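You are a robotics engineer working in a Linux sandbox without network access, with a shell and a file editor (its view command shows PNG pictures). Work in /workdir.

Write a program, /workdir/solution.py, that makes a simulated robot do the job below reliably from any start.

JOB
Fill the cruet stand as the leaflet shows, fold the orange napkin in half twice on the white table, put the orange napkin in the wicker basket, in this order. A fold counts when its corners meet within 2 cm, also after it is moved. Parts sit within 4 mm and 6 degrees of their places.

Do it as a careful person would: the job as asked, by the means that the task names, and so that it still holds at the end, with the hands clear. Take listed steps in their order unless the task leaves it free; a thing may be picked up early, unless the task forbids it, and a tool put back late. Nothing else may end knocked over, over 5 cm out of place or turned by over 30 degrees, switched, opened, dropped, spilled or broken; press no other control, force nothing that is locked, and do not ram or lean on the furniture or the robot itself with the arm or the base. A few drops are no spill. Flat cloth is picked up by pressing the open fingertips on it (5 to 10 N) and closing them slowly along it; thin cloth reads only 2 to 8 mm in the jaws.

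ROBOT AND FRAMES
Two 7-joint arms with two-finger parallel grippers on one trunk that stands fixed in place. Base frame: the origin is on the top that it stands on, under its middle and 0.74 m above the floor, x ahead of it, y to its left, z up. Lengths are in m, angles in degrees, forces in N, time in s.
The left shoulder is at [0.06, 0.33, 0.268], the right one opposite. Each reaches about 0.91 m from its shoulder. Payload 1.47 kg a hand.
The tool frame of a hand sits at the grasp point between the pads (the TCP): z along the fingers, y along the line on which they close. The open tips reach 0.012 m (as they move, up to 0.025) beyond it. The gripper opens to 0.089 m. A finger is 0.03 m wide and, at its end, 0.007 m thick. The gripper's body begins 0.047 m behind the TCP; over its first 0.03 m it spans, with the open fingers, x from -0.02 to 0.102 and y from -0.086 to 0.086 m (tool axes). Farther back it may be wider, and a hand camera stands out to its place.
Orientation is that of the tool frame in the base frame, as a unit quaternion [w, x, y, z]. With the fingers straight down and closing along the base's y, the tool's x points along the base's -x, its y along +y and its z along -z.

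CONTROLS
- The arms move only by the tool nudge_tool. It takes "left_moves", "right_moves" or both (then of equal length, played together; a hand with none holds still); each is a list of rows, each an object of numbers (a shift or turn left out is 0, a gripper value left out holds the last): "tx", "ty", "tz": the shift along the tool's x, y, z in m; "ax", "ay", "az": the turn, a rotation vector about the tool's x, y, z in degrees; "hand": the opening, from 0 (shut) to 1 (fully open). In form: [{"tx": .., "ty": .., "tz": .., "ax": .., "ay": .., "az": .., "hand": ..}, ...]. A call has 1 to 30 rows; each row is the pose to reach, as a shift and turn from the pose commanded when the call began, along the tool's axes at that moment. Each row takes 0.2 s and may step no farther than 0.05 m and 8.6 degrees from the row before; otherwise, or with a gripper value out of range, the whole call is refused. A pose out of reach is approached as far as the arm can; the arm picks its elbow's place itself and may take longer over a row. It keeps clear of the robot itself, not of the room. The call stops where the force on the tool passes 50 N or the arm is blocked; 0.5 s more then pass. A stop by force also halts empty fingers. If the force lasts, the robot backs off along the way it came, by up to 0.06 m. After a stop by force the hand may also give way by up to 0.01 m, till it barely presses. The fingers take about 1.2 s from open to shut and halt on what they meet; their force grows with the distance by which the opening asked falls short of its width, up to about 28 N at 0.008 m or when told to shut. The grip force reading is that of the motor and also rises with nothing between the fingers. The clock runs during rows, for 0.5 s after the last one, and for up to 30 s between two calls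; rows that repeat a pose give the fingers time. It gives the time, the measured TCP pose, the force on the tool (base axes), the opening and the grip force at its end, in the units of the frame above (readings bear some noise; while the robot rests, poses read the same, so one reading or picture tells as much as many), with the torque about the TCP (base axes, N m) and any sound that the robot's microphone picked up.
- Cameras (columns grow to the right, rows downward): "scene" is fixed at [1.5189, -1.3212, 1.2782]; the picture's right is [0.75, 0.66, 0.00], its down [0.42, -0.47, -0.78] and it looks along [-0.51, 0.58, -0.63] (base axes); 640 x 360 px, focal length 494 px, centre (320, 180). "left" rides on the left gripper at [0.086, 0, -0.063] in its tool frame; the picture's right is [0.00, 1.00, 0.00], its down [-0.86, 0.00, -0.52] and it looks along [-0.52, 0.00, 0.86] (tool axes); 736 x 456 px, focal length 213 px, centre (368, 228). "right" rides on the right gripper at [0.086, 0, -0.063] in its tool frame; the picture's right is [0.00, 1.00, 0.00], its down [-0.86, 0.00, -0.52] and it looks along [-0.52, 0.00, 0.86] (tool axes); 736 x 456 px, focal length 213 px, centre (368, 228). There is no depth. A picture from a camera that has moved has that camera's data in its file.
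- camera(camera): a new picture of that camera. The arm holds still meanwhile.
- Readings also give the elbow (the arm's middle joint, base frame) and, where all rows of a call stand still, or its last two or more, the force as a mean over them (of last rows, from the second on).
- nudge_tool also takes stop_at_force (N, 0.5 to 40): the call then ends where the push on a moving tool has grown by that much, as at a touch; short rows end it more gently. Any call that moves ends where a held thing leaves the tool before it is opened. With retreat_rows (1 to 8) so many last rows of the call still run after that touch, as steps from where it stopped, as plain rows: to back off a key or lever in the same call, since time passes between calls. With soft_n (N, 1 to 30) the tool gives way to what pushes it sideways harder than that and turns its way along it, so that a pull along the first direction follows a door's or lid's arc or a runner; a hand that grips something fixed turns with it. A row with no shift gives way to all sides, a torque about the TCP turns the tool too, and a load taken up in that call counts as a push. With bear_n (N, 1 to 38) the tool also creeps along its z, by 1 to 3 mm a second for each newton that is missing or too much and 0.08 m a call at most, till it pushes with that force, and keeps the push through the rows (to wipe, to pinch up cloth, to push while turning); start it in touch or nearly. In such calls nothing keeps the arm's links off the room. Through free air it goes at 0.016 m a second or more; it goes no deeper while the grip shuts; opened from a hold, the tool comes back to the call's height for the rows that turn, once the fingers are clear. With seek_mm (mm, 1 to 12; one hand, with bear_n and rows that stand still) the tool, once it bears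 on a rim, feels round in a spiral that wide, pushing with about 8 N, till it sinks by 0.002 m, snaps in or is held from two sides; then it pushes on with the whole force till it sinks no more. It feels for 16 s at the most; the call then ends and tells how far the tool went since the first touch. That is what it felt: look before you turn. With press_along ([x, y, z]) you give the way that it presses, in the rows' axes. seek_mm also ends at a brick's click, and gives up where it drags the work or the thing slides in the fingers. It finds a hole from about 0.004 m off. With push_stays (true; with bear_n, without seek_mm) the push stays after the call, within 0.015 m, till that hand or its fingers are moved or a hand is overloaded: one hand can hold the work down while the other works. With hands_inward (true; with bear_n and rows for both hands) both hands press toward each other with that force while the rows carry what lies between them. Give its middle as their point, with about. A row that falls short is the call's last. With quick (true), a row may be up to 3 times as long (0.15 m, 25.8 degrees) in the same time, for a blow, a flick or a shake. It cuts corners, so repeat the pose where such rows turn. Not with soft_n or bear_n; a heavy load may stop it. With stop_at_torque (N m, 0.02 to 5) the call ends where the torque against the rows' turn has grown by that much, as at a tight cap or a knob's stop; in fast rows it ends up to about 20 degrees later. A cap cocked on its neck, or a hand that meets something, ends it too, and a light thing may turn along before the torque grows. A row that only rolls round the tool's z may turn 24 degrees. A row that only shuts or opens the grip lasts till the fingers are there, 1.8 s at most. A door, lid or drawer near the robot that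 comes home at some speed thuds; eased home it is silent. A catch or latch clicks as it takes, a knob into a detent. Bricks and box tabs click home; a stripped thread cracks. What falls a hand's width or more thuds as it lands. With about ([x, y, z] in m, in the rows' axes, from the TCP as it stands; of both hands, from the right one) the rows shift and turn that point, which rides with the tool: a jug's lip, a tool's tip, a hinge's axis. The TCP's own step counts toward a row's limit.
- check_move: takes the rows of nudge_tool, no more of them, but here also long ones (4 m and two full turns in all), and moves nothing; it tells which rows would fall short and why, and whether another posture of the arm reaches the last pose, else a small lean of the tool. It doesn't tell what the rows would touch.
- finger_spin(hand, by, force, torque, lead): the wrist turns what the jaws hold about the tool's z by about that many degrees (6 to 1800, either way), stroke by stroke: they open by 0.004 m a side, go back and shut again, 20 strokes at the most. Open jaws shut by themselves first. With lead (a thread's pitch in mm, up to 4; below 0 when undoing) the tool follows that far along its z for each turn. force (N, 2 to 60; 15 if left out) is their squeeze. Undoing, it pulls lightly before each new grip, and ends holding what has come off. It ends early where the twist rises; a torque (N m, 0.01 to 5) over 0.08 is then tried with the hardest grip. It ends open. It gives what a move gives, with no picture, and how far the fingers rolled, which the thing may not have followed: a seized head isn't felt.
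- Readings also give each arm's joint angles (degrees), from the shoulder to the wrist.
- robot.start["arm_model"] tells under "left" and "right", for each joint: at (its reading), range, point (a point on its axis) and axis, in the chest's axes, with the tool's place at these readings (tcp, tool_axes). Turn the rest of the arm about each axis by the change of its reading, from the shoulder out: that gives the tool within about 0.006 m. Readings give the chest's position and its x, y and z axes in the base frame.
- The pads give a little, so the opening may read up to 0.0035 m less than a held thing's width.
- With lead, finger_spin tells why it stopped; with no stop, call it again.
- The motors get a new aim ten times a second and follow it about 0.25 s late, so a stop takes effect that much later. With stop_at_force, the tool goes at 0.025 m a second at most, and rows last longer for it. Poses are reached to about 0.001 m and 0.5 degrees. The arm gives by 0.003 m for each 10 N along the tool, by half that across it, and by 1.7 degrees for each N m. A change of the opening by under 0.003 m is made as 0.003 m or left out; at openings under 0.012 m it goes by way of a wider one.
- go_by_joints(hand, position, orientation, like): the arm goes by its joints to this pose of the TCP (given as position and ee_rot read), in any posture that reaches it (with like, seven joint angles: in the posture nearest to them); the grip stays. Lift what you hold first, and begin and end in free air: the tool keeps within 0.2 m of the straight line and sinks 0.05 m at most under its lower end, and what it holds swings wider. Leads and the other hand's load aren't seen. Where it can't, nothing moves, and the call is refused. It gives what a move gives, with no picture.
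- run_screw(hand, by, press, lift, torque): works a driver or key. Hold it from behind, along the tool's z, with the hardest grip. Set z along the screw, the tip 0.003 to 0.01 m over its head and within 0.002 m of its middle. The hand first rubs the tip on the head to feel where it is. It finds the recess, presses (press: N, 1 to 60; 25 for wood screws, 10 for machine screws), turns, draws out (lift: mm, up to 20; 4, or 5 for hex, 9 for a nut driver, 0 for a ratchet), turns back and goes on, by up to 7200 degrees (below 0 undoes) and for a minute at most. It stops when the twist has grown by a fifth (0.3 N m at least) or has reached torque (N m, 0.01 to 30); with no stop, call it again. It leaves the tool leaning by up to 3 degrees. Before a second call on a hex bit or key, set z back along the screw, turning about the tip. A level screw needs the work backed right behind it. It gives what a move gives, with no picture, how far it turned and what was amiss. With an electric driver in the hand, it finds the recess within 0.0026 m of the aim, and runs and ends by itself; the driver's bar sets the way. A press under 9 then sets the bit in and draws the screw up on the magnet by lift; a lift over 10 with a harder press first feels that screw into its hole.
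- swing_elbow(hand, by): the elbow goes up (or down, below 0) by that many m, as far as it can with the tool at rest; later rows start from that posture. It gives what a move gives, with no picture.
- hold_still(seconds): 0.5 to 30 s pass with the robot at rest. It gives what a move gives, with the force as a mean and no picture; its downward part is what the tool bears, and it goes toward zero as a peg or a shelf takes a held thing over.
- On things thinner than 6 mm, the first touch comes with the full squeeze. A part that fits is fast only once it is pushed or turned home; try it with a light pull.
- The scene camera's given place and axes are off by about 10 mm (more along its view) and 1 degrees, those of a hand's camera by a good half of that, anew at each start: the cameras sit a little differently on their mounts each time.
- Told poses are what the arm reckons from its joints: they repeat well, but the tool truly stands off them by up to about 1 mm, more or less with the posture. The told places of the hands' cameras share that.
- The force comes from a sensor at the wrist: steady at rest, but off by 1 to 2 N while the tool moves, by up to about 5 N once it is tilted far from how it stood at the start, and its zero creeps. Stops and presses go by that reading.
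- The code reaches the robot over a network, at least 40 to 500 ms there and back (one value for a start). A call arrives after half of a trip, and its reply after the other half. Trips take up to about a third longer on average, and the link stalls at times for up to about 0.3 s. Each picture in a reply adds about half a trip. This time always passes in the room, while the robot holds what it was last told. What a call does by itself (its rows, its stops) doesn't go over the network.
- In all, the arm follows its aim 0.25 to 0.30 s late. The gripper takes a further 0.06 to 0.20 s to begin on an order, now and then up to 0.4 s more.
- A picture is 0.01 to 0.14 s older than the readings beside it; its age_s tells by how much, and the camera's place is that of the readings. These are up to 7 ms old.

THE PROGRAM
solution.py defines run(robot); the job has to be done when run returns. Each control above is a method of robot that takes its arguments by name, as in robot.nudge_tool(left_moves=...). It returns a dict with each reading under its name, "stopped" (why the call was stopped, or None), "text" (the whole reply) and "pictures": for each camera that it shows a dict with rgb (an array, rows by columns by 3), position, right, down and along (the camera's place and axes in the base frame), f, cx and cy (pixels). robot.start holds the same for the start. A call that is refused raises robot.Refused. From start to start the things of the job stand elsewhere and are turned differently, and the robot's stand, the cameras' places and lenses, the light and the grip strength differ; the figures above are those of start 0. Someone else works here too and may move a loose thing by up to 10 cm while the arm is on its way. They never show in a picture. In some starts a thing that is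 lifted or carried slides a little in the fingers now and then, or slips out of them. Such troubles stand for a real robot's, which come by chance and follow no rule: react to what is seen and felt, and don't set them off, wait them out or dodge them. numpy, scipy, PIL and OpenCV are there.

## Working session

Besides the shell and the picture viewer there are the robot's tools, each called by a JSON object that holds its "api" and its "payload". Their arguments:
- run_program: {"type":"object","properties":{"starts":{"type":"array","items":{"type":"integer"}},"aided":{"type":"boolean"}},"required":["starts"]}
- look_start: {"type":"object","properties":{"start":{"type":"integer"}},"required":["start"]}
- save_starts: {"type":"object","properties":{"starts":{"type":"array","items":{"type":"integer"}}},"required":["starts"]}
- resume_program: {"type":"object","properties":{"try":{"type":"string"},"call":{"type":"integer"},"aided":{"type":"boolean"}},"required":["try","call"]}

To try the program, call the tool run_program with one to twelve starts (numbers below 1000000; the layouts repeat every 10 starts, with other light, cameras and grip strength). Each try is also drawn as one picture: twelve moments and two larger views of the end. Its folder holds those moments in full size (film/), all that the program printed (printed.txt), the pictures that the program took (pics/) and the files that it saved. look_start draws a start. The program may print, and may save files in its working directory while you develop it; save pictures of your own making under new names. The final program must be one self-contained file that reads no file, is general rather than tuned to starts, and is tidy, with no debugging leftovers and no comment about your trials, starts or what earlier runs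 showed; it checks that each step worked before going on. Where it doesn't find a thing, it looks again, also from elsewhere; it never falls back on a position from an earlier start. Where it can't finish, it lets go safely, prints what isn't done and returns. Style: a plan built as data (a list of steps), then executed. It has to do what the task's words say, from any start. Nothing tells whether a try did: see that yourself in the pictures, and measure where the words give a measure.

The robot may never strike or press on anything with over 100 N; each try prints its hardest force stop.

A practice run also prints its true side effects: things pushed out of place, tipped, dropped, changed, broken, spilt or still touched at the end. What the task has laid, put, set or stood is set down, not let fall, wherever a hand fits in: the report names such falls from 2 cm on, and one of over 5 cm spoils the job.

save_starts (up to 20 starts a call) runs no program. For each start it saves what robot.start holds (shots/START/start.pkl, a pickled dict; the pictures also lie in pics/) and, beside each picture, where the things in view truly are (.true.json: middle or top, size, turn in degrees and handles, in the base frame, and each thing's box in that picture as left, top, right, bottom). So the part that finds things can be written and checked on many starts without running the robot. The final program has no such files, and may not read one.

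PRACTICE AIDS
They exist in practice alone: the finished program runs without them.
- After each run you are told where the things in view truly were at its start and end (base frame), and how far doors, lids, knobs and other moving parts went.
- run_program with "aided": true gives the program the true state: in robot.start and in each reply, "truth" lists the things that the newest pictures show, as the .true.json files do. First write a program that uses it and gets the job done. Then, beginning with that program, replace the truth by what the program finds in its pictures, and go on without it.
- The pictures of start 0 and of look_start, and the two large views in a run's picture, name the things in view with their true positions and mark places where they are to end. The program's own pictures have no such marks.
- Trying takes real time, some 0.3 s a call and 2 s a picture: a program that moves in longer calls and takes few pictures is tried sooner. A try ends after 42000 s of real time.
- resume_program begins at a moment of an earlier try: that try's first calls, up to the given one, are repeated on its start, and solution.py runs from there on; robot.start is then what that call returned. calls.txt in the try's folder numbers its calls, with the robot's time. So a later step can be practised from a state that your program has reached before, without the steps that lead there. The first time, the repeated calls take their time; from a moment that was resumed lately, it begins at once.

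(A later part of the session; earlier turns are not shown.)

```bash
cd /workdir; cat src/g_cruets.py
```

```text
# ------------------------------------------------------------------ filling the stand

CARRY_HEIGHT = 0.05          # a carried cruet's foot clears the rings and the basket, and little more
OVER_LEAFLET = 27.0          # the rise of the upper arm at which it passes over the leaflet
MOST_LEAN = 10.5             # a hand that leans more would touch the bottles in the stand
LANE = -135.0                # a fallen cruet is laid with its top this way, where the hand has room to lean

# How a hand sits on a fallen cruet: its camera toward the top (turn 0) or the foot (180), leaning toward
# the top by pitch, rolled about the cruet, slid from its waist toward the top, its fingertips above floor.
Style = namedtuple("Style", "turn pitch roll slide floor")
FOR_TIPPING = Style(180, 55, 0, 0.0, TRAY_FLOOR)
JAW_PLAY = 0.016             # how much wider than a fallen cruet the jaws are opened


def styles(kind):
    slides = (-0.026, -0.013, 0.0, 0.013) + ((kind.grasp - kind.waist,) if kind is BOTTLE else ())
    return [Style(turn, *rest) for turn, most in ((0, 20), (180, 50)) for rest in itertools.product(
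        range(-20, most + 1, 10), range(-21, 22, 7), slides, (TRAY_RIM, TRAY_FLOOR))]


def girth(kind, style):
    return 2 * kind.radius if style.slide < 0.02 else kind.grasp_width


def hand_room(pose, opening, rods):
    """How far the hand keeps from upright rods, each x, y, radius and top."""
    balls = [(0.092, 0, -0.068, 0.028), (0.05, 0, -0.09, 0.025), (-0.03, 0, -0.105, 0.035), (0, 0, -0.07, 0.025),
             (0, 0, -0.13, 0.04), (0, 0, -0.19, 0.04)]
    for side in (-1, 1):
        balls += [(x, side * (opening / 2 + 0.003), 0.01, 0.007) for x in (-0.008, 0.008)]
        balls += [(0, side * (opening / 2 + 0.006), -0.02, 0.015), (0, side * (0.034 + 0.38 * opening), -0.066, 0.02)]
    balls = np.array(balls)
    centres = pose.p + balls[:, :3] @ pose.R.T
    aside = np.linalg.norm(centres[:, None, :2] - rods[:, :2], axis=2) - rods[:, 2]
    return (np.hypot(np.maximum(aside, 0), np.maximum(centres[:, 2:] - rods[:, 3], 0)) - balls[:, 3:]).min()


def fallen_grasp(kind, fallen, style):
    """The pose that has the pads round a fallen cruet, and how far down past its axis they reach."""
    angles = style.pitch, style.roll, fallen.tilt - 90
    R = spin(fallen.way) @ Rotation.from_euler("yxy", angles, degrees=True).as_matrix() @ attitude(style.turn)
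    middle = fallen.waist + style.slide * lying(fallen.way, fallen.tilt)[:, 2]
    pose = Pose(middle - PAD * R[:, 2], R)
    gap = lowest(pose) - abs(R[2, 1]) * (girth(kind, style) / 2 + FINGER_END) - style.floor
    pose = shifted(pose, UP * max(0.0, 0.001 - gap))
    return pose, middle[2] - lowest(pose)


class Hold(namedtuple("Hold", "foot grasp")):
    """A cruet in the hand: where its foot was, and the hand's pose, as it was grasped."""

    def pose(self, place, height, side=None):
        """The hand's pose that has the foot over place, turned so that the camera is toward side."""
        turn = spin(0 if side is None else side - side_and_lean(self.grasp.R)[0])
        return Pose(np.r_[place[:2], height] + turn @ (self.grasp.p - self.foot), turn @ self.grasp.R)

    def foot_at(self, pose):
        return pose.p + pose.R @ self.grasp.R.T @ (self.foot - self.grasp.p)


class Cruets:
    """Takes the cruets from the tray to their rings, with the right hand."""

    hand = "right"

    def __init__(self, arms, eyes):
        self.arms, self.eyes = arms, eyes
        self.feet = {}
        self.seated = []
        self.spare = None
        self.looked_in_vain, self.slides_tried = [], []

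    def _spots(self):
        beside = self.eyes.stand[:2] + [0.19, -0.26]
        return beside, beside + [0, 0.18], beside - [0, 0.12]

    def _views(self, spot):
        return [self.eyes.look_from(self.hand, [spot[0], spot[1] - 0.07, 0.2], -90),
                self.eyes.look_from(self.hand, [spot[0] + 0.03, spot[1], 0.2], 0)]

    def _foot(self, cruet):
        return ring_of(cruet, self.eyes.stand) if cruet in self.seated else self.feet[cruet]

    def _hide_known(self, views, but=None):
        """Mask the cruets whose places are known, so that none is taken for another."""
        for view, cruet in itertools.product(views, self.feet):
            if cruet != but:
                view.hide_cruet(cruet.kind, self._foot(cruet))

    def survey(self):
        """Find every cruet, the plainest first, and a bare place beside them."""
        for spot in self._spots():
            views = self._views(spot)
            if self.spare is None:
                self.spare = bare_spot(views[0], spot - [0.1, 0.13])
            self._hide_known(views)
            missing = [cruet for cruet in LEAFLET if cruet not in self.feet]
            for cruet in sorted(missing, key=lambda cruet: -find_cruet(views, cruet, spot, 0.24, TRAY_FLOOR)[1]):
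                foot, score = find_cruet(views, cruet, spot, 0.24, TRAY_FLOOR)
                if score > SURE:
                    self.feet[cruet] = foot
                    self._hide_known(views)
            if len(self.feet) == len(LEAFLET):
                return
        raise Trouble("not found: " + ", ".join(cruet.name for cruet in LEAFLET if cruet not in self.feet))

    def put_in_stand(self, cruet):
        arms, hand = self.arms, self.hand
        self.looked_in_vain, self.slides_tried = [], []
        for attempt in range(10):
            try:
                if attempt:
                    self._find_again(cruet)
                hold = self._pick(cruet)
                if hold and cruet.kind is not BOTTLE and np.linalg.norm(side_and_lean(hold.grasp.R)[1]) > MOST_LEAN:
                    self._set_down(cruet, hold, self._nearer_place(cruet))
                    hold = self._pick(cruet)
                if not hold:
                    continue
                if not (self._bring_to_stand(cruet, hold) and self._seat(cruet, hold)):
                    self._set_down(cruet, hold, hold.foot)
                    self.eyes.find_stand_again(hand, self.seated)
                elif self._leave(cruet):
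                    return
            except Slipped:
                arms.grip([hand], max(arms.opening(hand), cruet.kind.grasp_width) + 0.012)
                self.feet[cruet] = np.r_[tip_of(arms.pose(hand))[:2], TRAY_FLOOR]
        raise Trouble(f"the {cruet.name} did not get into its ring")

    def _find_again(self, cruet):
        """Look for the cruet, first where it was last; if it has fallen over, stand it up."""
        stand = self.eyes.stand
        last = stand[:2] + np.clip(self.feet[cruet][:2] - stand[:2], (0.12, -0.38), (0.19, 0.1))
        for thorough, spot in itertools.product((False, True), (last, *self._spots())):
            views = self._views(spot)
            self._hide_known(views, but=cruet)
            for view in () if thorough else views:
                for place in self.looked_in_vain:
                    view.hide_cruet(cruet.kind, place)
                if cruet.kind is SHAKER:          # the metal rings look much like a shaker's cap
                    view.hide_stand(stand)
            foot, stands = find_cruet(views, cruet, spot, 0.18, TRAY_FLOOR)
            fallen, lies = find_fallen(views, cruet, spot, 0.18)
            if lies > max(1.2 * SURE, stands):
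                return self._stand_up(cruet, fallen, views)
            if stands > SURE:
                self.feet[cruet] = foot
                return
        raise Trouble(f"the {cruet.name} is nowhere to be seen")

    def _stand_up(self, cruet, fallen, views):
        """Lay a fallen cruet on the spare place, take it anew and tip it upright."""
        kind = cruet.kind
        laid = Fallen(np.r_[self.spare, kind.radius], LANE, 90)
        if np.linalg.norm(fallen.waist - laid.waist) > 0.04 or abs(wrap(fallen.way - LANE)) > 20:
            style = self._roomiest_style(cruet, fallen)
            self._take_fallen(cruet, fallen, style, views)
            self._put_on_spare(cruet, fallen_grasp(kind, laid, style._replace(roll=0))[0])
            fallen, views = laid, []
        self._take_fallen(cruet, fallen, FOR_TIPPING, views)
        R = attitude(LANE, (90 - FOR_TIPPING.pitch) * heading(LANE))
        self._put_on_spare(cruet, Pose(np.r_[self.spare, kind.waist] - PAD * R[:, 2], R))
        self.feet[cruet] = np.r_[self.spare, 0.0]

    def _roomiest_style(self, cruet, fallen):
        """The way to take a fallen cruet that keeps the hand farthest from other things, if it is new."""
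        basket = self.eyes.search(self.hand, find_basket, "basket")
        walls = placed(box_outline(BASKET_HALF - 0.003, 0.0, np.zeros(2), 0.01)[0], basket)
        rings = placed(np.array(RINGS), self.eyes.stand)
        rods = np.vstack([self._rods(cruet), [(x, y, 0.005, BASKET_RIM) for x, y, _ in walls],
                          [(x, y, radius + 0.002, RING_TOP) for x, y, radius in rings]])
        outward = bearing(fallen.waist - SHOULDER[self.hand])

        def merit(style):
            grasp, depth = fallen_grasp(cruet.kind, fallen, style)
            lean = np.linalg.norm(side_and_lean(grasp.R)[1])
            if depth < 0.004 or lean > 32 or abs(wrap(fallen.way + style.turn - outward)) > 165 or not all(
                    within_reach(self.hand, shifted(grasp, UP * up), OVER_LEAFLET - 3) for up in (0, 0.16)):
                return -np.inf
            room = hand_room(grasp, girth(cruet.kind, style) + JAW_PLAY, rods)
            return (min(room, 0.012) - 1e-4 * (lean + abs(style.roll)) - 0.08 * abs(style.slide)
                    + 0.4 * (style.floor - TRAY_RIM) - 0.005 * self.slides_tried.count(style.slide))

        style = max(styles(cruet.kind), key=merit)
        if merit(style) < -0.02:
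            raise Trouble(f"the {cruet.name} has fallen where the hand cannot get at it")
        self.slides_tried.append(style.slide)
        return style

    def _take_fallen(self, cruet, fallen, style, views):
        """Look closely at a fallen cruet, which the views have shown, and grasp it."""
        arms, hand, kind = self.arms, self.hand, cruet.kind
        expected, _ = fallen_grasp(kind, fallen, style)
        arms.rise(hand, TRAVEL_HEIGHT)
        arms.glide({hand: shifted(expected, UP * 0.16)}, girth(kind, style) + JAW_PLAY)
        arms.move(hand, shifted(expected, UP * 0.09), stop_at_force=8)
        close = self.eyes.look(hand)
        fallen, _ = refine_fallen([*views, close], cruet, fallen, 0.012 if views else 0.028, tilting=bool(views))
        if fallen_score([close], cruet, fallen.waist[None], fallen.way, fallen.tilt, 0.001)[0] < 0.6 * SURE:
            self.looked_in_vain.append(fallen.waist * [1, 1, 0])
            raise Slipped("it lies elsewhere")
        grasp, depth = fallen_grasp(kind, fallen, style)
        arms.move(hand, shifted(grasp, UP * 0.06), grasp, step=0.01, stop_at_force=4)
        if arms.pose(hand).p[2] > grasp.p[2] + depth - 0.001:
            raise Slipped("the fingers did not get round it")
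        arms.grip([hand], 0.0)
        if not -0.004 < arms.opening(hand) - girth(kind, style) < 0.0015:
            raise Slipped("the fingers missed it, or hold more than it")

    def _put_on_spare(self, cruet, goal):
        """Take a cruet that is held lying over what stands in the way, set it down at goal and let go."""
        arms, hand, rods = self.arms, self.hand, self._rods(cruet)
        start, width = arms.pose(hand), arms.opening(hand)
        near = KDTree(np.linspace(start.p[:2], goal.p[:2], 12)).query(rods[:, :2])[0] < 0.11
        travel = np.linalg.norm((goal.p - start.p)[:2]) > 0.05
        lift = UP * (max(rods[near, 3], default=0.035) + 0.015 if travel else 0.035)
        arms.move(hand, shifted(start, lift), step=0.01)
        self._check_hold(cruet.kind)
        arms.move(hand, *arms.arc(hand, shifted(goal, lift if travel else UP * 0.025)), step=0.02)
        arms.move(hand, shifted(goal, -UP * 0.015), step=0.01, stop_at_force=3)
        self._check_hold(cruet.kind)
        arms.grip([hand], width + JAW_PLAY)

    def _grasp(self, kind, foot):
        side = bearing(foot - SHOULDER[self.hand])
        for lean in range(0, 40, 2):
            R = attitude(side, -lean * heading(side))
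            pose = Pose(foot + UP * kind.grasp - PAD * R[:, 2], R)
            if all(within_reach(self.hand, shifted(pose, UP * up), OVER_LEAFLET) for up in (0, 0.06)):
                return pose
        raise Trouble("a cruet stands out of reach")

    def _pick(self, cruet):
        """Grasp and lift the cruet; returns the Hold, or None where it has to be approached anew."""
        arms, hand, kind = self.arms, self.hand, cruet.kind
        expected = self.feet[cruet]
        grasp = self._grasp(kind, expected)
        arms.rise(hand, TRAVEL_HEIGHT)
        high = reaching(hand, np.r_[expected[:2], TRAVEL_HEIGHT], *side_and_lean(grasp.R))
        arms.glide({hand: high}, kind.grasp_width + 0.026)
        if arms.move(hand, shifted(grasp, UP * 0.062), stop_at_force=8):
            return None
        above = self.eyes.look(hand)
        foot, score = find_cruet([above], cruet, expected, 0.03, expected[2])
        if score < 0.8 * SURE:
            self.looked_in_vain.append(expected)
        if score < 0.8 * SURE or np.linalg.norm(foot - expected) > 0.012:
            return None
        self.feet[cruet] = foot
        grasp = self._grasp(kind, foot)
        if arms.move(hand, shifted(grasp, UP * 0.05), grasp, step=0.01, stop_at_force=5):
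            return None
        close = self.eyes.look(hand)
        if find_cruet([close], cruet, foot, 0.005, foot[2])[1] < 0.8 * SURE:
            return None
        foot = max((find_cruet([above, close], cruet, foot, 0.006, floor) for floor in {0.0, foot[2]}),
                   key=lambda found: found[1] + 2 * found[0][2])[0]
        arms.move(hand, self._grasp(kind, foot))
        arms.grip([hand], 0.0)
        grasp = arms.pose(hand)
        if abs(arms.opening(hand) - kind.grasp_width) > 0.006:
            raise Slipped("the fingers missed")
        hold = Hold(foot + grasp.R[:, 1] * ((grasp.p - foot) @ grasp.R[:, 1]), grasp)
        arms.move(hand, hold.pose(hold.foot, CARRY_HEIGHT), step=0.01)
        self._check_hold(kind)
        return hold

    def _check_hold(self, kind):
        if self.arms.opening(self.hand) < kind.grasp_width - 0.008:
            raise Slipped("the fingers are empty")

    def _rods(self, cruet):
        """The tall things other than the cruet, as upright rods: x, y, radius and top."""
        stand = self.eyes.stand
        rods = [(x, y, 0.005, top) for x, y, top in placed(HANDLE, stand)]
        for other in self.feet:
            if other != cruet:
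                (x, y, z), kind = self._foot(other), other.kind
                rods += [(x, y, kind.radius, z + min(kind.height, 0.075)), (x, y, 0.011, z + kind.height)]
        return np.array(rods)

    def _clearance(self, cruet):
        """A function that tells how far the cruet, carried at a place, keeps from the other tall things."""
        rods = self._rods(cruet)
        return lambda place: (np.linalg.norm(rods[:, :2] - place, axis=1) - rods[:, 2]).min() - cruet.kind.radius

    def _nearer_place(self, cruet):
        """Among the places that other cruets have left, one that has room and is easier to reach."""
        clearance = self._clearance(cruet)
        return min((self.feet[other] for other in self.seated), key=lambda foot: max(
            np.linalg.norm(foot - SHOULDER[self.hand]), 0.7) - 2 * min(clearance(foot[:2]), 0.03))

    def _carry(self, cruet, hold, goal, side=None):
        via = detour(hold.foot_at(self.arms.pose(self.hand))[:2], goal[:2], self._clearance(cruet), 0.03)
        self.arms.move(self.hand, *[hold.pose(place, CARRY_HEIGHT, side) for place in (via, goal)], step=0.025)
        self._check_hold(cruet.kind)

    def _bring_to_stand(self, cruet, hold):
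        """Carry the cruet to the front of its ring; returns whether the stand is seen in its place."""
        entry = ring_of(cruet, self.eyes.stand, 0.06)
        self._carry(cruet, hold, entry, self.eyes.stand[2])
        view = self.eyes.look(self.hand)
        view.hide_cruet(cruet.kind, np.r_[entry[:2], CARRY_HEIGHT])
        return self.eyes.stand_stays(view, self.seated)

    def _seat(self, cruet, hold):
        """Lower the cruet into its ring; on the rim, feel which side bears and shift away. Returns whether it is in."""
        arms, hand, stand = self.arms, self.hand, self.eyes.stand
        aim, height = ring_of(cruet, stand)[:2], CARRY_HEIGHT
        for _ in range(6):
            arms.move(hand, hold.pose(aim, height, stand[2]), step=0.02)
            unloaded = arms.settle(hand)
            self._check_hold(cruet.kind)
            arms.move(hand, hold.pose(aim, BOARD_TOP - 0.005, stand[2]), step=0.01, stop_at_force=3)
            height = hold.foot_at(arms.pose(hand))[2]
            if height < RING_TOP - 0.004:
                return True
            force, torque = arms.settle(hand, bear_n=4, push_stays=True) - unloaded
            torque -= np.cross(np.r_[aim, RING_TOP] - arms.pose(hand).p, force)
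            arms.move(hand, shifted(arms.pose(hand), UP * 0.007))
            aim, height = aim - 0.0015 * unit(np.array([-torque[1], torque[0]])), height + 0.007
        arms.move(hand, *[hold.pose(ring_of(cruet, stand, front), CARRY_HEIGHT, stand[2]) for front in (0, 0.06)],
                  step=0.02)
        return False

    def _set_down(self, cruet, hold, place):
        side = side_and_lean(hold.grasp.R)[0]
        self._carry(cruet, hold, place, side)
        self.arms.move(self.hand, hold.pose(place, -0.005, side), step=0.01, stop_at_force=3)
        self._release(cruet)
        self.feet[cruet] = place

    def _release(self, cruet):
        self._check_hold(cruet.kind)
        self.arms.grip([self.hand], cruet.kind.grasp_width + 0.014)
        self.arms.rise(self.hand, cruet.kind.height + BOARD_TOP + 0.02)

    def _leave(self, cruet):
        """Let go and rise; returns whether the cruet is seen standing in its ring."""
        eyes = self.eyes
        self._release(cruet)
        view = eyes.look(self.hand)
        foot, score = find_cruet([view], cruet, ring_of(cruet, eyes.stand), 0.003, BOARD_TOP)
        if not eyes.stand_stays(view, self.seated + [cruet]):
            eyes.find_stand_again(self.hand, self.seated)
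        if score > 0.6 * SURE and np.linalg.norm(foot - ring_of(cruet, eyes.stand)) < 0.01:
            self.seated.append(cruet)
            return True
        self.feet[cruet] = foot
        return False
```

```bash
cd /workdir; cat src/f_eyes.py; cat dev/hooks2.py; cat dev/e32.py; cat dev/build.sh; cat dev/v.sh
```

```text
# ------------------------------------------------------------------ looking

LOOKOUTS = {"left": ((0.55, 0.25), (0.55, 0.5), (0.6, 0.1), (0.42, 0.3)),
            "right": ((0.62, -0.4), (0.6, -0.2), (0.62, -0.55))}
# From where the stand is looked at to calibrate a camera: offsets from its middle, and the camera's side.
# The turns show how the camera is shifted and tipped; the views from far apart show how it is rolled.
STATIONS = {"left": (((0, 0.03), 90), ((0.03, -0.04), 0), ((0, 0), -90), ((0.03, 0.17), 0)),
            "right": (((0, 0), 90), ((0.03, 0.06), 0), ((0, -0.03), -90), ((0.03, -0.16), 0))}


class Eyes:
    """The cameras, and what they have shown of the things that stay on the table."""

    def __init__(self, arms):
        self.arms = arms
        self.mounts = {camera: np.zeros(6) for camera in ("scene", *HANDS)}
        self.stand = self.basket = self.table_edge = None

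    def look(self, camera):
        picture = self.arms.call("camera", camera=camera)["pictures"][camera]
        if camera == "scene":
            return View(picture, self.mounts[camera])
        return View(picture, self.mounts[camera], self.arms.pose(camera), self.arms.opening(camera))

    def look_from(self, hand, tip, side, lean=20):
        """Look with the fingertips at tip and the camera toward side; the lean turns the view straight down."""
        self.arms.rise(hand, min(tip[2], TRAVEL_HEIGHT))
        self.arms.glide({hand: reaching(hand, tip, side, -lean * heading(side))}, FULL_OPENING)
        return self.look(hand)

    def look_down(self, hand, spot, height):
        side = float(np.clip(bearing(np.asarray(spot) - SHOULDER[hand][:2]), -30, 30))
        return self.look_from(hand, [*(spot - 0.04 * heading(side)), height], side)

    def search(self, hand, finder, name):
        """Look from one place after another until finder finds its thing."""
        views = itertools.chain(map(self.look, (hand, "scene")),
                                (self.look_down(hand, np.array(spot), 0.31) for spot in LOOKOUTS[hand]))
        for view in views:
            found = finder(view)
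            if found is not None:
                return found
        raise Trouble(f"the {name} is nowhere to be seen")

    def calibrate(self):
        """Find the stand, and from views of its rings the true mounts of the hands' cameras."""
        arms = self.arms
        arms.follow([{hand: Pose(np.r_[arms.pose(hand).p[:2], 0.36], arms.pose(hand).R) for hand in HANDS}])
        right = arms.pose("right")
        arms.move("right", Pose(np.r_[0.5, right.p[1:]], right.R))
        self.stand = self.search("left", spot_stand, "cruet stand")
        self.park("left")
        self._calibrate("right", known=False)
        self._calibrate("left", known=True)

    def _calibrate(self, hand, known):
        for attempt in range(3):
            self.mounts[hand][:] = 0
            views = [self.look_from(hand, [*(self.stand[:2] + offset), 0.21 + 0.015 * attempt], side)
                     for offset, side in STATIONS[hand]]
            place = fit_mount(views, self.stand if known else None)
            if place is not None:
                self.stand = place
                return self.park(hand)
            self.stand, known = self.search(hand, spot_stand, "cruet stand"), False
        raise Trouble(f"the {hand} camera does not show the stand's rings clearly")

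    def park(self, hand):
        y = max(self.stand[1] + 0.42, 0.3) if hand == "left" else min(self.stand[1] - 0.25, -0.3)
        self.arms.rise(hand, TRAVEL_HEIGHT)
        self.arms.glide({hand: reaching(hand, [0.5, y, 0.28], 0)})

    def stand_stays(self, view, seated):
        """Whether the stand shows where it stood; a slight shift is taken note of."""
        place = fit_stand(view, self.stand, seated)
        shift = np.inf if place is None else np.linalg.norm(place[:2] - self.stand[:2])
        if 0.0025 < shift < 0.005:
            self.stand = place
        return shift < 0.005

    def find_stand_again(self, hand, seated):
        """Find the stand by its rings or, once the bottles hide those, by the outer two bottles."""
        def finder(view):
            if len(seated) < 3:
                return spot_stand(view)
            (first, sure), (last, surer) = (find_cruet([view], cruet, self.stand, 0.2, BOARD_TOP)
                                            for cruet in (LEAFLET[0], LEAFLET[2]))
            turn = wrap(bearing(last - first) - 90)
            middle = (first + last)[:2] / 2 - RINGS[1][0] * heading(turn)
            return np.r_[middle, turn] if min(sure, surer) > SURE else None

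        for height in (0.2, 0.22, 0.19, 0.25):
            before = self.stand
            view = self.look_from(hand, [before[0] + 0.04, before[1], height], 0, 10)
            rough = finder(view)
            self.stand = self.search(hand, finder, "cruet stand") if rough is None else rough
            place = fit_stand(view, self.stand, seated)
            if place is not None and np.linalg.norm(place[:2] - before[:2]) < 0.02:
                self.stand = place
                return
        raise Trouble("the stand does not show clearly")


def detour(start, goal, clearance, enough):
    """A place to go by, so that the way from start to goal keeps clear of things; places may hold a turn."""
    share = np.linspace(0, 1, 11)[:, None]
    enough = min(enough, clearance(start), clearance(goal))

    def cost(via):
        room = min(map(clearance, np.vstack([start + (via - start) * share, via + (goal - via) * share])))
        length = np.linalg.norm((via - start)[:2]) + np.linalg.norm((goal - via)[:2])
        return length - 20 * min(room, enough) + 1e-4 * np.linalg.norm(via - (start + goal) / 2)

    choices = [middle + np.arange(-0.15, 0.16, 0.03) for middle in (start + goal)[:2] / 2]
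    choices += [np.linspace(first, last, 3) for first, last in zip(start[2:], goal[2:])]
    return min(map(np.array, itertools.product(*choices)), key=cost)


# ---- development hooks (never part of the final program)
import pickle, sys, time, json, traceback
LOG=open('log.txt','w',buffering=1)
def log(*a): print(*a,file=LOG)
TRUTH={}; NPIC=[0]; NCALL=[0]; IX=[]; OUT=[]
_SKIP={'_logged','call','follow','move','look','release','<module>','run','wrapped','look_from','<genexpr>','<listcomp>','_run','grip'}
def TAG():
    f=sys._getframe(1); n=[]
    while f and f.f_code.co_name!='run':
        if f.f_code.co_name not in _SKIP: n.append(f.f_code.co_name+(':'+f.f_locals['cruet'].name.split()[0] if f.f_code.co_name=='put_in_stand' else ''))
        f=f.f_back
    return '/'.join(n[::-1])
_call=Arms.call
def _logged(self,control,**a):
    r=_call(self,control,**a); NCALL[0]+=1
    for t in r.get('truth') or []: TRUTH[t['name']]=t
    if control=='camera':
        p=dict(r['pictures'][a['camera']]); n=f"v{NPIC[0]:03d}"; NPIC[0]+=1
        p['png']=cv2.imencode('.png',p.pop('rgb'))[1]
        pickle.dump({'pic':p,'cam':a['camera'],'tag':TAG(),'truth':r.get('truth'),'mount':EYES[0].mounts[a['camera']].copy() if EYES else None,'st':{k:v for k,v in self.state.items() if k.startswith(('left_','right_','time'))}},open(n+'.pkl','wb'))
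        log(NCALL[0],'pic',n,a['camera'],TAG())
    else:
        hs=[h for h in HANDS if h+'_moves' in a or a.get('hand')==h]
        log(NCALL[0],f"{self.state['time_s']:.1f}",TAG(),control[:5] if control[0]!='n' else '',{k:v for k,v in a.items() if 'moves' not in k} or '',*[f"{h[0].upper()}{len(a.get(h+'_moves',[]))} {self.state[h+'_position']} F{self.state[h+'_wrist_force']} M{self.state[h+'_torque']} o{self.state[h+'_opening']} g{self.state[h+'_finger_force']} J{self.state[h+'_joint angles']}" for h in hs],r['stopped'] or '',{k:v for k,v in r.items() if 'sound' in k} or '')
    return r
Arms.call=_logged
EYES=[]
def after(cls,name):
    def deco(fn):
        old=getattr(cls,name)
        def wrapped(self,*a,**k):
            try: r=old(self,*a,**k)
            except Trouble as e: log('## TROUBLE',name,e); fn(self,e,*a,**k); raise
            fn(self,r,*a,**k); return r
        setattr(cls,name,wrapped)
    return deco
_f=lambda v: '(%d,%d,%d)'%tuple(np.round(1000*v)) if len(v)>2 and abs(v[2])>0.006 else '(%d,%d)'%tuple(np.round(1000*np.asarray(v[:2])))
def say(*a): log('##',*a); OUT.append(' '.join(map(str,a)))
def tr(name): return next((t for n,t in TRUTH.items() if name in n),None)
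@after(Eyes,'__init__')
def _(s,r,*a): EYES.append(s)
@after(Eyes,'calibrate')
def _(s,r):
    t=tr('cruet stand'); log('## mounts',{k:(v*1000).round(1).tolist() for k,v in s.mounts.items()},s.stand,t and _f(s.stand[:2]-t['centre'][:2]))
@after(Cruets,'_pick')
def _(s,r,c):
    t=tr(c.name)
    if r is None or isinstance(r,Trouble): say(c.name[:5],'pick:',r)
    elif t: log('## pick',c.name,_f(r.foot[:2]-t['centre'][:2]),round(r.foot[2],3),'lean',side_and_lean(r.grasp.R)[1].round())
@after(Cruets,'_seat')
def _(s,r,c,hold):
    n=NCALL[0]-SEAT[0]
    if n>3: say(c.name[:5],'rim x%d'%((n-3)//5),'' if r is True else r)
SEAT=[0]
@after(Cruets,'_bring_to_stand')
def _(s,r,c,*a):
    SEAT[0]=NCALL[0]; t=tr('cruet stand')
    if r is not True and r is not np.True_: say(c.name[:5],'carry:',r)
    elif t: log('## stand',_f(s.eyes.stand[:2]-t['centre'][:2]),round(s.eyes.stand[2]-t['yaw']+90,1),'held',_f(np.array(tr(c.name)['centre'][:2])-ring_of(c,s.eyes.stand,0.06)[:2]),tr(c.name)['tilt'])
@after(Cruets,'_set_down')
def _(s,r,c,*a): say(c.name[:5],'setdown')
@after(Eyes,'find_stand_again')
def _(s,r,*a): say('again',r or '',s.stand.round(4))
@after(Cruets,'_leave')
def _(s,r,c):
    if r is not True: say(c.name[:5],'leave:',r)
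def own():
    t=tr('orange napkin')
    if not t: return None
    C=np.array(t['own_corners'])
    if not IX: IX.extend(int(np.argmax((C-C.mean(0))[:,:2]@np.array(d))) for d in [(-1,-1),(-1,1),(1,-1),(1,1)])
    return C[IX]
@after(Napkin,'see')
def _(s,r,*a):
    n=own()
    if n is not None and not isinstance(r,Trouble): log('## see',r.middle.round(3),round(r.turn,1),r.size.round(3),[_f(r.corner(x,y)-n[np.argmin(np.linalg.norm(n[:,:2]-r.corner(x,y),axis=1)),:2]) for x in (-1,1) for y in (-1,1)],'edge',s.eyes.table_edge,'own',n.tolist())
@after(Napkin,'_bench')
def _(s,r): log('## bench',r)
@after(Fingers,'pinch')
def _(s,r,p,at,inward): say('o',*['%.1f'%(1000*s.arms.opening(h)) for h in at(0.03)],'' if r is True else 'BAD')
@after(Napkin,'fold_once')
def _(s,r):
    n=own()
    if n is not None and hasattr(s,'cloth'): say('F1 R',_f((n[0]-n[2])@spin(s.cloth.turn)),'L',_f((n[1]-n[3])@spin(s.cloth.turn)),'|')
def tell(name):
    n=own()
    if n is not None: n=n[[2,0,1,3]]; say(name,*[_f(v-n[0]) for v in n[1:]],'MAX',int(1000*max(np.linalg.norm(a-b) for a in n for b in n)),'z',int(1000*tr('orange napkin')['top_z']),'|')
@after(Napkin,'fold_again')
def _(s,r): tell('F2')
@after(Napkin,'put_in_basket')
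def _(s,r): tell('BASKET')
_run=run
def run(robot):
    try: _run(robot)
    except Exception: print(traceback.format_exc()[-900:])
    print(*OUT)

Cruets.survey=lambda s:None; Cruets.put_in_stand=lambda s,c:None
_ps=Fingers.pinch
def _pinch(s,p,at,inward):
    r=_ps(s,p,at,inward)
    if p is not SINGLE_HEM: EYES[0].look('left')
    log('## table',s.table)
    return r
Fingers.pinch=_pinch
_sp=Fingers.spread
def _spread(s,hands,f,o):
    if o>0.035: EYES[0].look('left')
    _sp(s,hands,f,o)
Fingers.spread=_spread
#!/bin/sh
# build.sh [extra dev files] ; with no argument the clean program
cd /workdir; cat src/[a-j]_*.py "$@" > solution.py; python -m py_compile solution.py
#!/bin/sh
# v.sh experiment 'dict(...)'
cd /workdir; echo "VAR=$2" > dev/var.py; dev/build.sh dev/hooks2.py dev/keys.py dev/var.py dev/$1.py
```

```bash
cd /workdir; tail -25 runs/048_start13/log.txt | cut -c1-260; echo; cat runs/048_start13/printed.txt; echo ----; grep -n "bench\|## see" runs/048_start24/log.txt | cut -c1-250; tail -12 runs/048_start24/log.txt | cut -c1-420; cat runs/048_start24/printed.txt
```

```text
161 288.9 put_in_stand:toothpick/_pick/glide   R16 [0.6074, -0.2568, 0.2042] F[-0.1, -0.1, -0.1] M[0.01, -0.01, -0.01] o0.058 g0.1 J[32.9, 18.7, -29.1, 99.5, 10.4, 64.2, -7.0]  
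162 293.1 put_in_stand:toothpick/_pick  {'stop_at_force': 8} R3 [0.6081, -0.2574, 0.1179] F[0.1, -0.3, -0.1] M[0.05, 0.01, 0.0] o0.058 g0.2 J[33.4, 25.6, -29.0, 105.5, 14.8, 52.9, -9.8]  
163 pic v035 right put_in_stand:toothpick/_pick
## tooth pick: None
164 295.0 put_in_stand:toothpick/_find_again/_views/rise   R4 [0.608, -0.2578, 0.2049] F[0.1, -0.3, -0.4] M[0.05, 0.03, -0.01] o0.058 g0.0 J[33.9, 19.2, -30.3, 99.0, 10.2, 64.7, -6.8]  
165 298.9 put_in_stand:toothpick/_find_again/_views/glide   R16 [0.6089, -0.3183, 0.2285] F[0.0, -0.2, -0.2] M[0.02, -0.01, 0.0] o0.0887 g0.1 J[52.1, 24.9, -52.0, 96.9, -0.5, 68.1, 92.9]  
166 300.1 put_in_stand:toothpick/_find_again/_views/glide/raise_elbow swing {'hand': 'right', 'by': 0.15} R0 [0.6089, -0.3182, 0.2289] F[-0.3, -0.1, -0.3] M[0.01, -0.06, 0.02] o0.0887 g0.1 J[46.2, 22.3, -44.2, 96.8, -4.9, 68.3, 95.8]  
167 pic v036 right put_in_stand:toothpick/_find_again/_views
168 304.4 put_in_stand:toothpick/_find_again/_views/glide   R16 [0.6302, -0.2572, 0.229] F[0.0, -0.4, -0.2] M[0.06, 0.0, 0.01] o0.0887 g0.1 J[35.3, 8.1, -28.3, 115.0, 1.6, 38.1, 7.0]  
169 pic v037 right put_in_stand:toothpick/_find_again/_views
170 310.9 put_in_stand:toothpick/_pick/glide   R8 [0.6977, -0.242, 0.2047] F[0.0, -0.3, 0.2] M[0.05, -0.01, -0.01] o0.058 g0.1 J[21.9, 38.3, -21.9, 69.3, 14.0, 74.8, -7.1]  
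171 315.2 put_in_stand:toothpick/_pick  {'stop_at_force': 8} R3 [0.6979, -0.2433, 0.1177] F[0.0, -0.1, -0.3] M[0.01, 0.01, 0.0] o0.058 g0.2 J[23.2, 42.2, -22.2, 77.8, 16.8, 63.0, -9.1]  
172 pic v038 right put_in_stand:toothpick/_pick
173 318.8 put_in_stand:toothpick/_pick  {'stop_at_force': 5} R7 [0.6941, -0.2453, 0.0552] F[-0.1, -0.2, 0.1] M[0.04, 0.0, 0.0] o0.058 g0.1 J[22.5, 46.4, -20.6, 81.2, 17.8, 56.0, -9.9]  
174 pic v039 right put_in_stand:toothpick/_pick
175 320.1 put_in_stand:toothpick/_pick   R1 [0.6953, -0.2459, 0.0569] F[-0.1, 0.2, 0.1] M[-0.03, -0.01, 0.0] o0.058 g0.1 J[22.4, 46.5, -20.6, 80.7, 17.8, 56.3, -9.9]  
176 321.7 put_in_stand:toothpick/_pick   R1 [0.6953, -0.2457, 0.0572] F[-0.1, 0.2, -0.5] M[-0.02, -0.01, 0.0] o0.0315 g24.9 J[22.7, 46.3, -20.8, 81.1, 17.6, 55.9, -9.7]  
177 323.4 put_in_stand:toothpick/_pick   R5 [0.6955, -0.2456, 0.1032] F[-0.2, -0.3, -0.7] M[0.05, -0.02, 0.0] o0.0315 g24.9 J[22.9, 42.6, -21.4, 79.4, 16.0, 61.1, -8.8]  
## pick toothpick holder (-1,0) 0.004 lean [0. 0.]
178 327.6 put_in_stand:toothpick/_bring_to_stand/_carry   R18 [0.5961, 0.1474, 0.1042] F[0.1, -0.3, -1.0] M[0.06, 0.03, 0.01] o0.0315 g24.5 J[44.3, 73.2, -13.6, 22.0, 13.0, 85.7, 38.4]  
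## TROUBLE _bring_to_stand the right hand fell short of its goal
## tooth carry: the right hand fell short of its goal
179 329.3 let_go  {'stop_at_force': 3} R7 [0.5966, 0.1476, 0.0913] F[-0.3, -0.5, 0.0] M[0.05, 0.02, -0.01] o0.0315 g25.1 J[44.0, 70.0, -8.5, 29.8, 8.0, 80.8, 38.9] stopped in row 3 (right hand): the force on the tool changed by as much as was asked; the comman
180 330.6 let_go   R1 [0.5966, 0.1476, 0.0912] F[0.0, -0.1, -0.5] M[0.01, 0.01, 0.0] o0.0517 g0.1 J[44.0, 70.0, -8.5, 29.8, 8.0, 80.8, 38.9]  
181 331.8 let_go/rise   R5 [0.5954, 0.147, 0.124] F[-0.1, -0.2, 0.0] M[0.01, -0.02, -0.01] o0.0517 g0.1 J[43.2, 70.9, -7.4, 22.8, 6.8, 86.4, 39.7]  

Could not put the toothpick holder in its ring: the right hand fell short of its goal
Not done: put the toothpick holder in its ring; fold the napkin in half; fold the napkin in half again; put the napkin in the basket
The right hand could not be taken clear: the right hand fell short of its goal
oil b rim x1  peppe rim x5  tooth pick: None tooth carry: the right hand fell short of its goal
----
196:## see [0.648 0.527] -3.4 [0.351 0.348] ['(1,2)', '(2,-1)', '(0,2)', '(1,-1)'] edge 0.7270000000000005 own [[0.472, 0.364, 0.001], [0.489, 0.707, 0.001], [0.813, 0.34, 0.001], [0.83, 0.683, 0.001]]
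197:## bench [ 0.385  0.432 -5.   ]
210:## see [0.385 0.435] -5.6 [0.352 0.345] ['(1,3)', '(2,0)', '(-1,2)', '(1,-1)'] edge 0.7270000000000005 own [[0.203, 0.276, 0.001], [0.231, 0.618, 0.001], [0.544, 0.244, 0.001], [0.567, 0.586, 0.001]]
196 387.4 fold_once/take/pinch   L1 [0.2453, 0.5517, 0.0571] F[0.3, -0.8, -0.1] M[0.12, 0.03, 0.0] o0.0528 g0.1 J[-27.9, -15.9, -25.9, 165.3, -11.9, 29.3, 42.6] R1 [0.2252, 0.3434, 0.058] F[-0.2, 0.1, 0.2] M[-0.02, -0.02, 0.0] o0.0528 g0.2 J[77.3, 57.4, -1.5, 57.9, 0.4, 64.8, -9.1]  
197 389.9 fold_once/take/pinch   L4 [0.2459, 0.5508, 0.0311] F[0.1, -0.5, 0.0] M[0.08, 0.01, 0.0] o0.0528 g0.1 J[-26.1, -9.1, -26.8, 166.1, -9.3, 21.6, 41.7] R4 [0.2254, 0.3423, 0.0301] F[0.1, 0.0, 0.5] M[0.0, 0.01, 0.0] o0.0528 g0.0 J[77.2, 59.3, -1.3, 59.2, 0.3, 61.6, -9.1]  
198 392.0 fold_once/take/pinch/_level  {'bear_n': 6, 'push_stays': True} L6 [0.2469, 0.5515, 0.0229] F[-1.3, -2.9, 8.8] M[-0.04, 0.1, 0.03] o0.0536 g2.1 J[-24.9, -6.5, -27.4, 166.0, -7.0, 19.4, 40.1] R6 [0.2261, 0.3427, 0.0225] F[-0.1, -0.8, 6.5] M[-0.08, 0.01, 0.0] o0.0528 g0.9 J[77.1, 59.7, -1.3, 59.9, 0.2, 60.1, -9.0]  
199 395.5 fold_once/take/pinch  {'bear_n': 6} L13 [0.2728, 0.5496, 0.026] F[-0.9, -0.4, 5.7] M[0.04, 0.05, -0.01] o0.0023 g5.6 J[-21.6, -4.7, -26.0, 163.8, -2.0, 18.8, 39.9] R13 [0.2506, 0.3416, 0.0253] F[-0.8, 0.5, 5.6] M[-0.06, -0.03, -0.01] o0.0023 g5.5 J[75.8, 60.4, -1.8, 58.3, -0.6, 60.5, -10.2]  
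200 397.6 fold_once/take/pinch   L6 [0.2719, 0.5492, 0.0293] F[0.4, -0.4, -0.3] M[0.04, 0.06, 0.0] o0.0023 g5.5 J[-22.2, -5.8, -25.8, 163.9, -3.4, 19.8, 40.9] R6 [0.2507, 0.3397, 0.0262] F[0.0, 0.2, 0.2] M[0.0, 0.0, 0.0] o0.0023 g5.5 J[75.7, 60.1, -1.8, 58.6, -0.6, 60.8, -10.2]  
## o 2.3 2.3 
201 399.6 fold_once/lay_over   L5 [0.2732, 0.5492, 0.0648] F[0.3, -0.9, -0.1] M[0.14, 0.04, 0.0] o0.0023 g5.7 J[-24.8, -13.4, -22.9, 161.2, -10.0, 31.9, 47.0] R5 [0.2519, 0.3399, 0.0652] F[0.1, -0.2, -0.1] M[0.03, 0.01, -0.01] o0.0023 g4.9 J[74.4, 58.3, -0.7, 55.0, 0.3, 66.9, -11.4]  
202 401.9 fold_once/lay_over   L7 [0.3328, 0.5445, 0.1658] F[0.3, -0.9, 0.1] M[0.1, 0.03, 0.0] o0.0023 g5.9 J[-21.5, -20.2, -16.3, 147.2, -7.0, 52.2, 53.0] R7 [0.3122, 0.3325, 0.1642] F[0.3, 0.0, 0.0] M[0.01, 0.02, 0.0] o0.0023 g5.5 J[69.1, 52.8, -0.1, 49.6, 0.4, 73.7, -16.6]  
203 405.0 fold_once/lay_over   L11 [0.4766, 0.5242, 0.0767] F[0.4, -0.4, 0.1] M[0.03, 0.05, 0.0] o0.0023 g6.3 J[-14.6, 11.9, -10.4, 129.9, 3.4, 38.6, 58.0] R11 [0.4646, 0.3103, 0.0799] F[0.1, 0.0, 0.5] M[0.0, 0.01, 0.01] o0.0023 g4.9 J[57.7, 59.3, 0.0, 55.3, 0.1, 51.0, -28.1]  
## TROUBLE fold_once the right hand cannot reach [0.57 0.31 0.01]
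204 407.2 let_go/rise   L6 [0.4756, 0.5211, 0.2027] F[0.3, -6.8, -3.5] M[-0.05, 0.09, 0.0] o0.002 g6.1 J[-13.8, -0.4, -11.0, 121.6, 0.3, 59.3, 60.1]  
205 409.2 let_go/rise   R5 [0.4647, 0.311, 0.1997] F[-0.2, -0.1, -0.8] M[0.03, -0.04, -0.01] o0.0023 g5.0 J[57.3, 53.7, 0.7, 46.2, -0.3, 64.3, -27.6]  
Could not fold the napkin in half: the right hand cannot reach [0.57 0.31 0.01]
Not done: fold the napkin in half; fold the napkin in half again; put the napkin in the basket
salt  rim x2  peppe rim x1  tooth rim x1  o 2.3 2.3 
```

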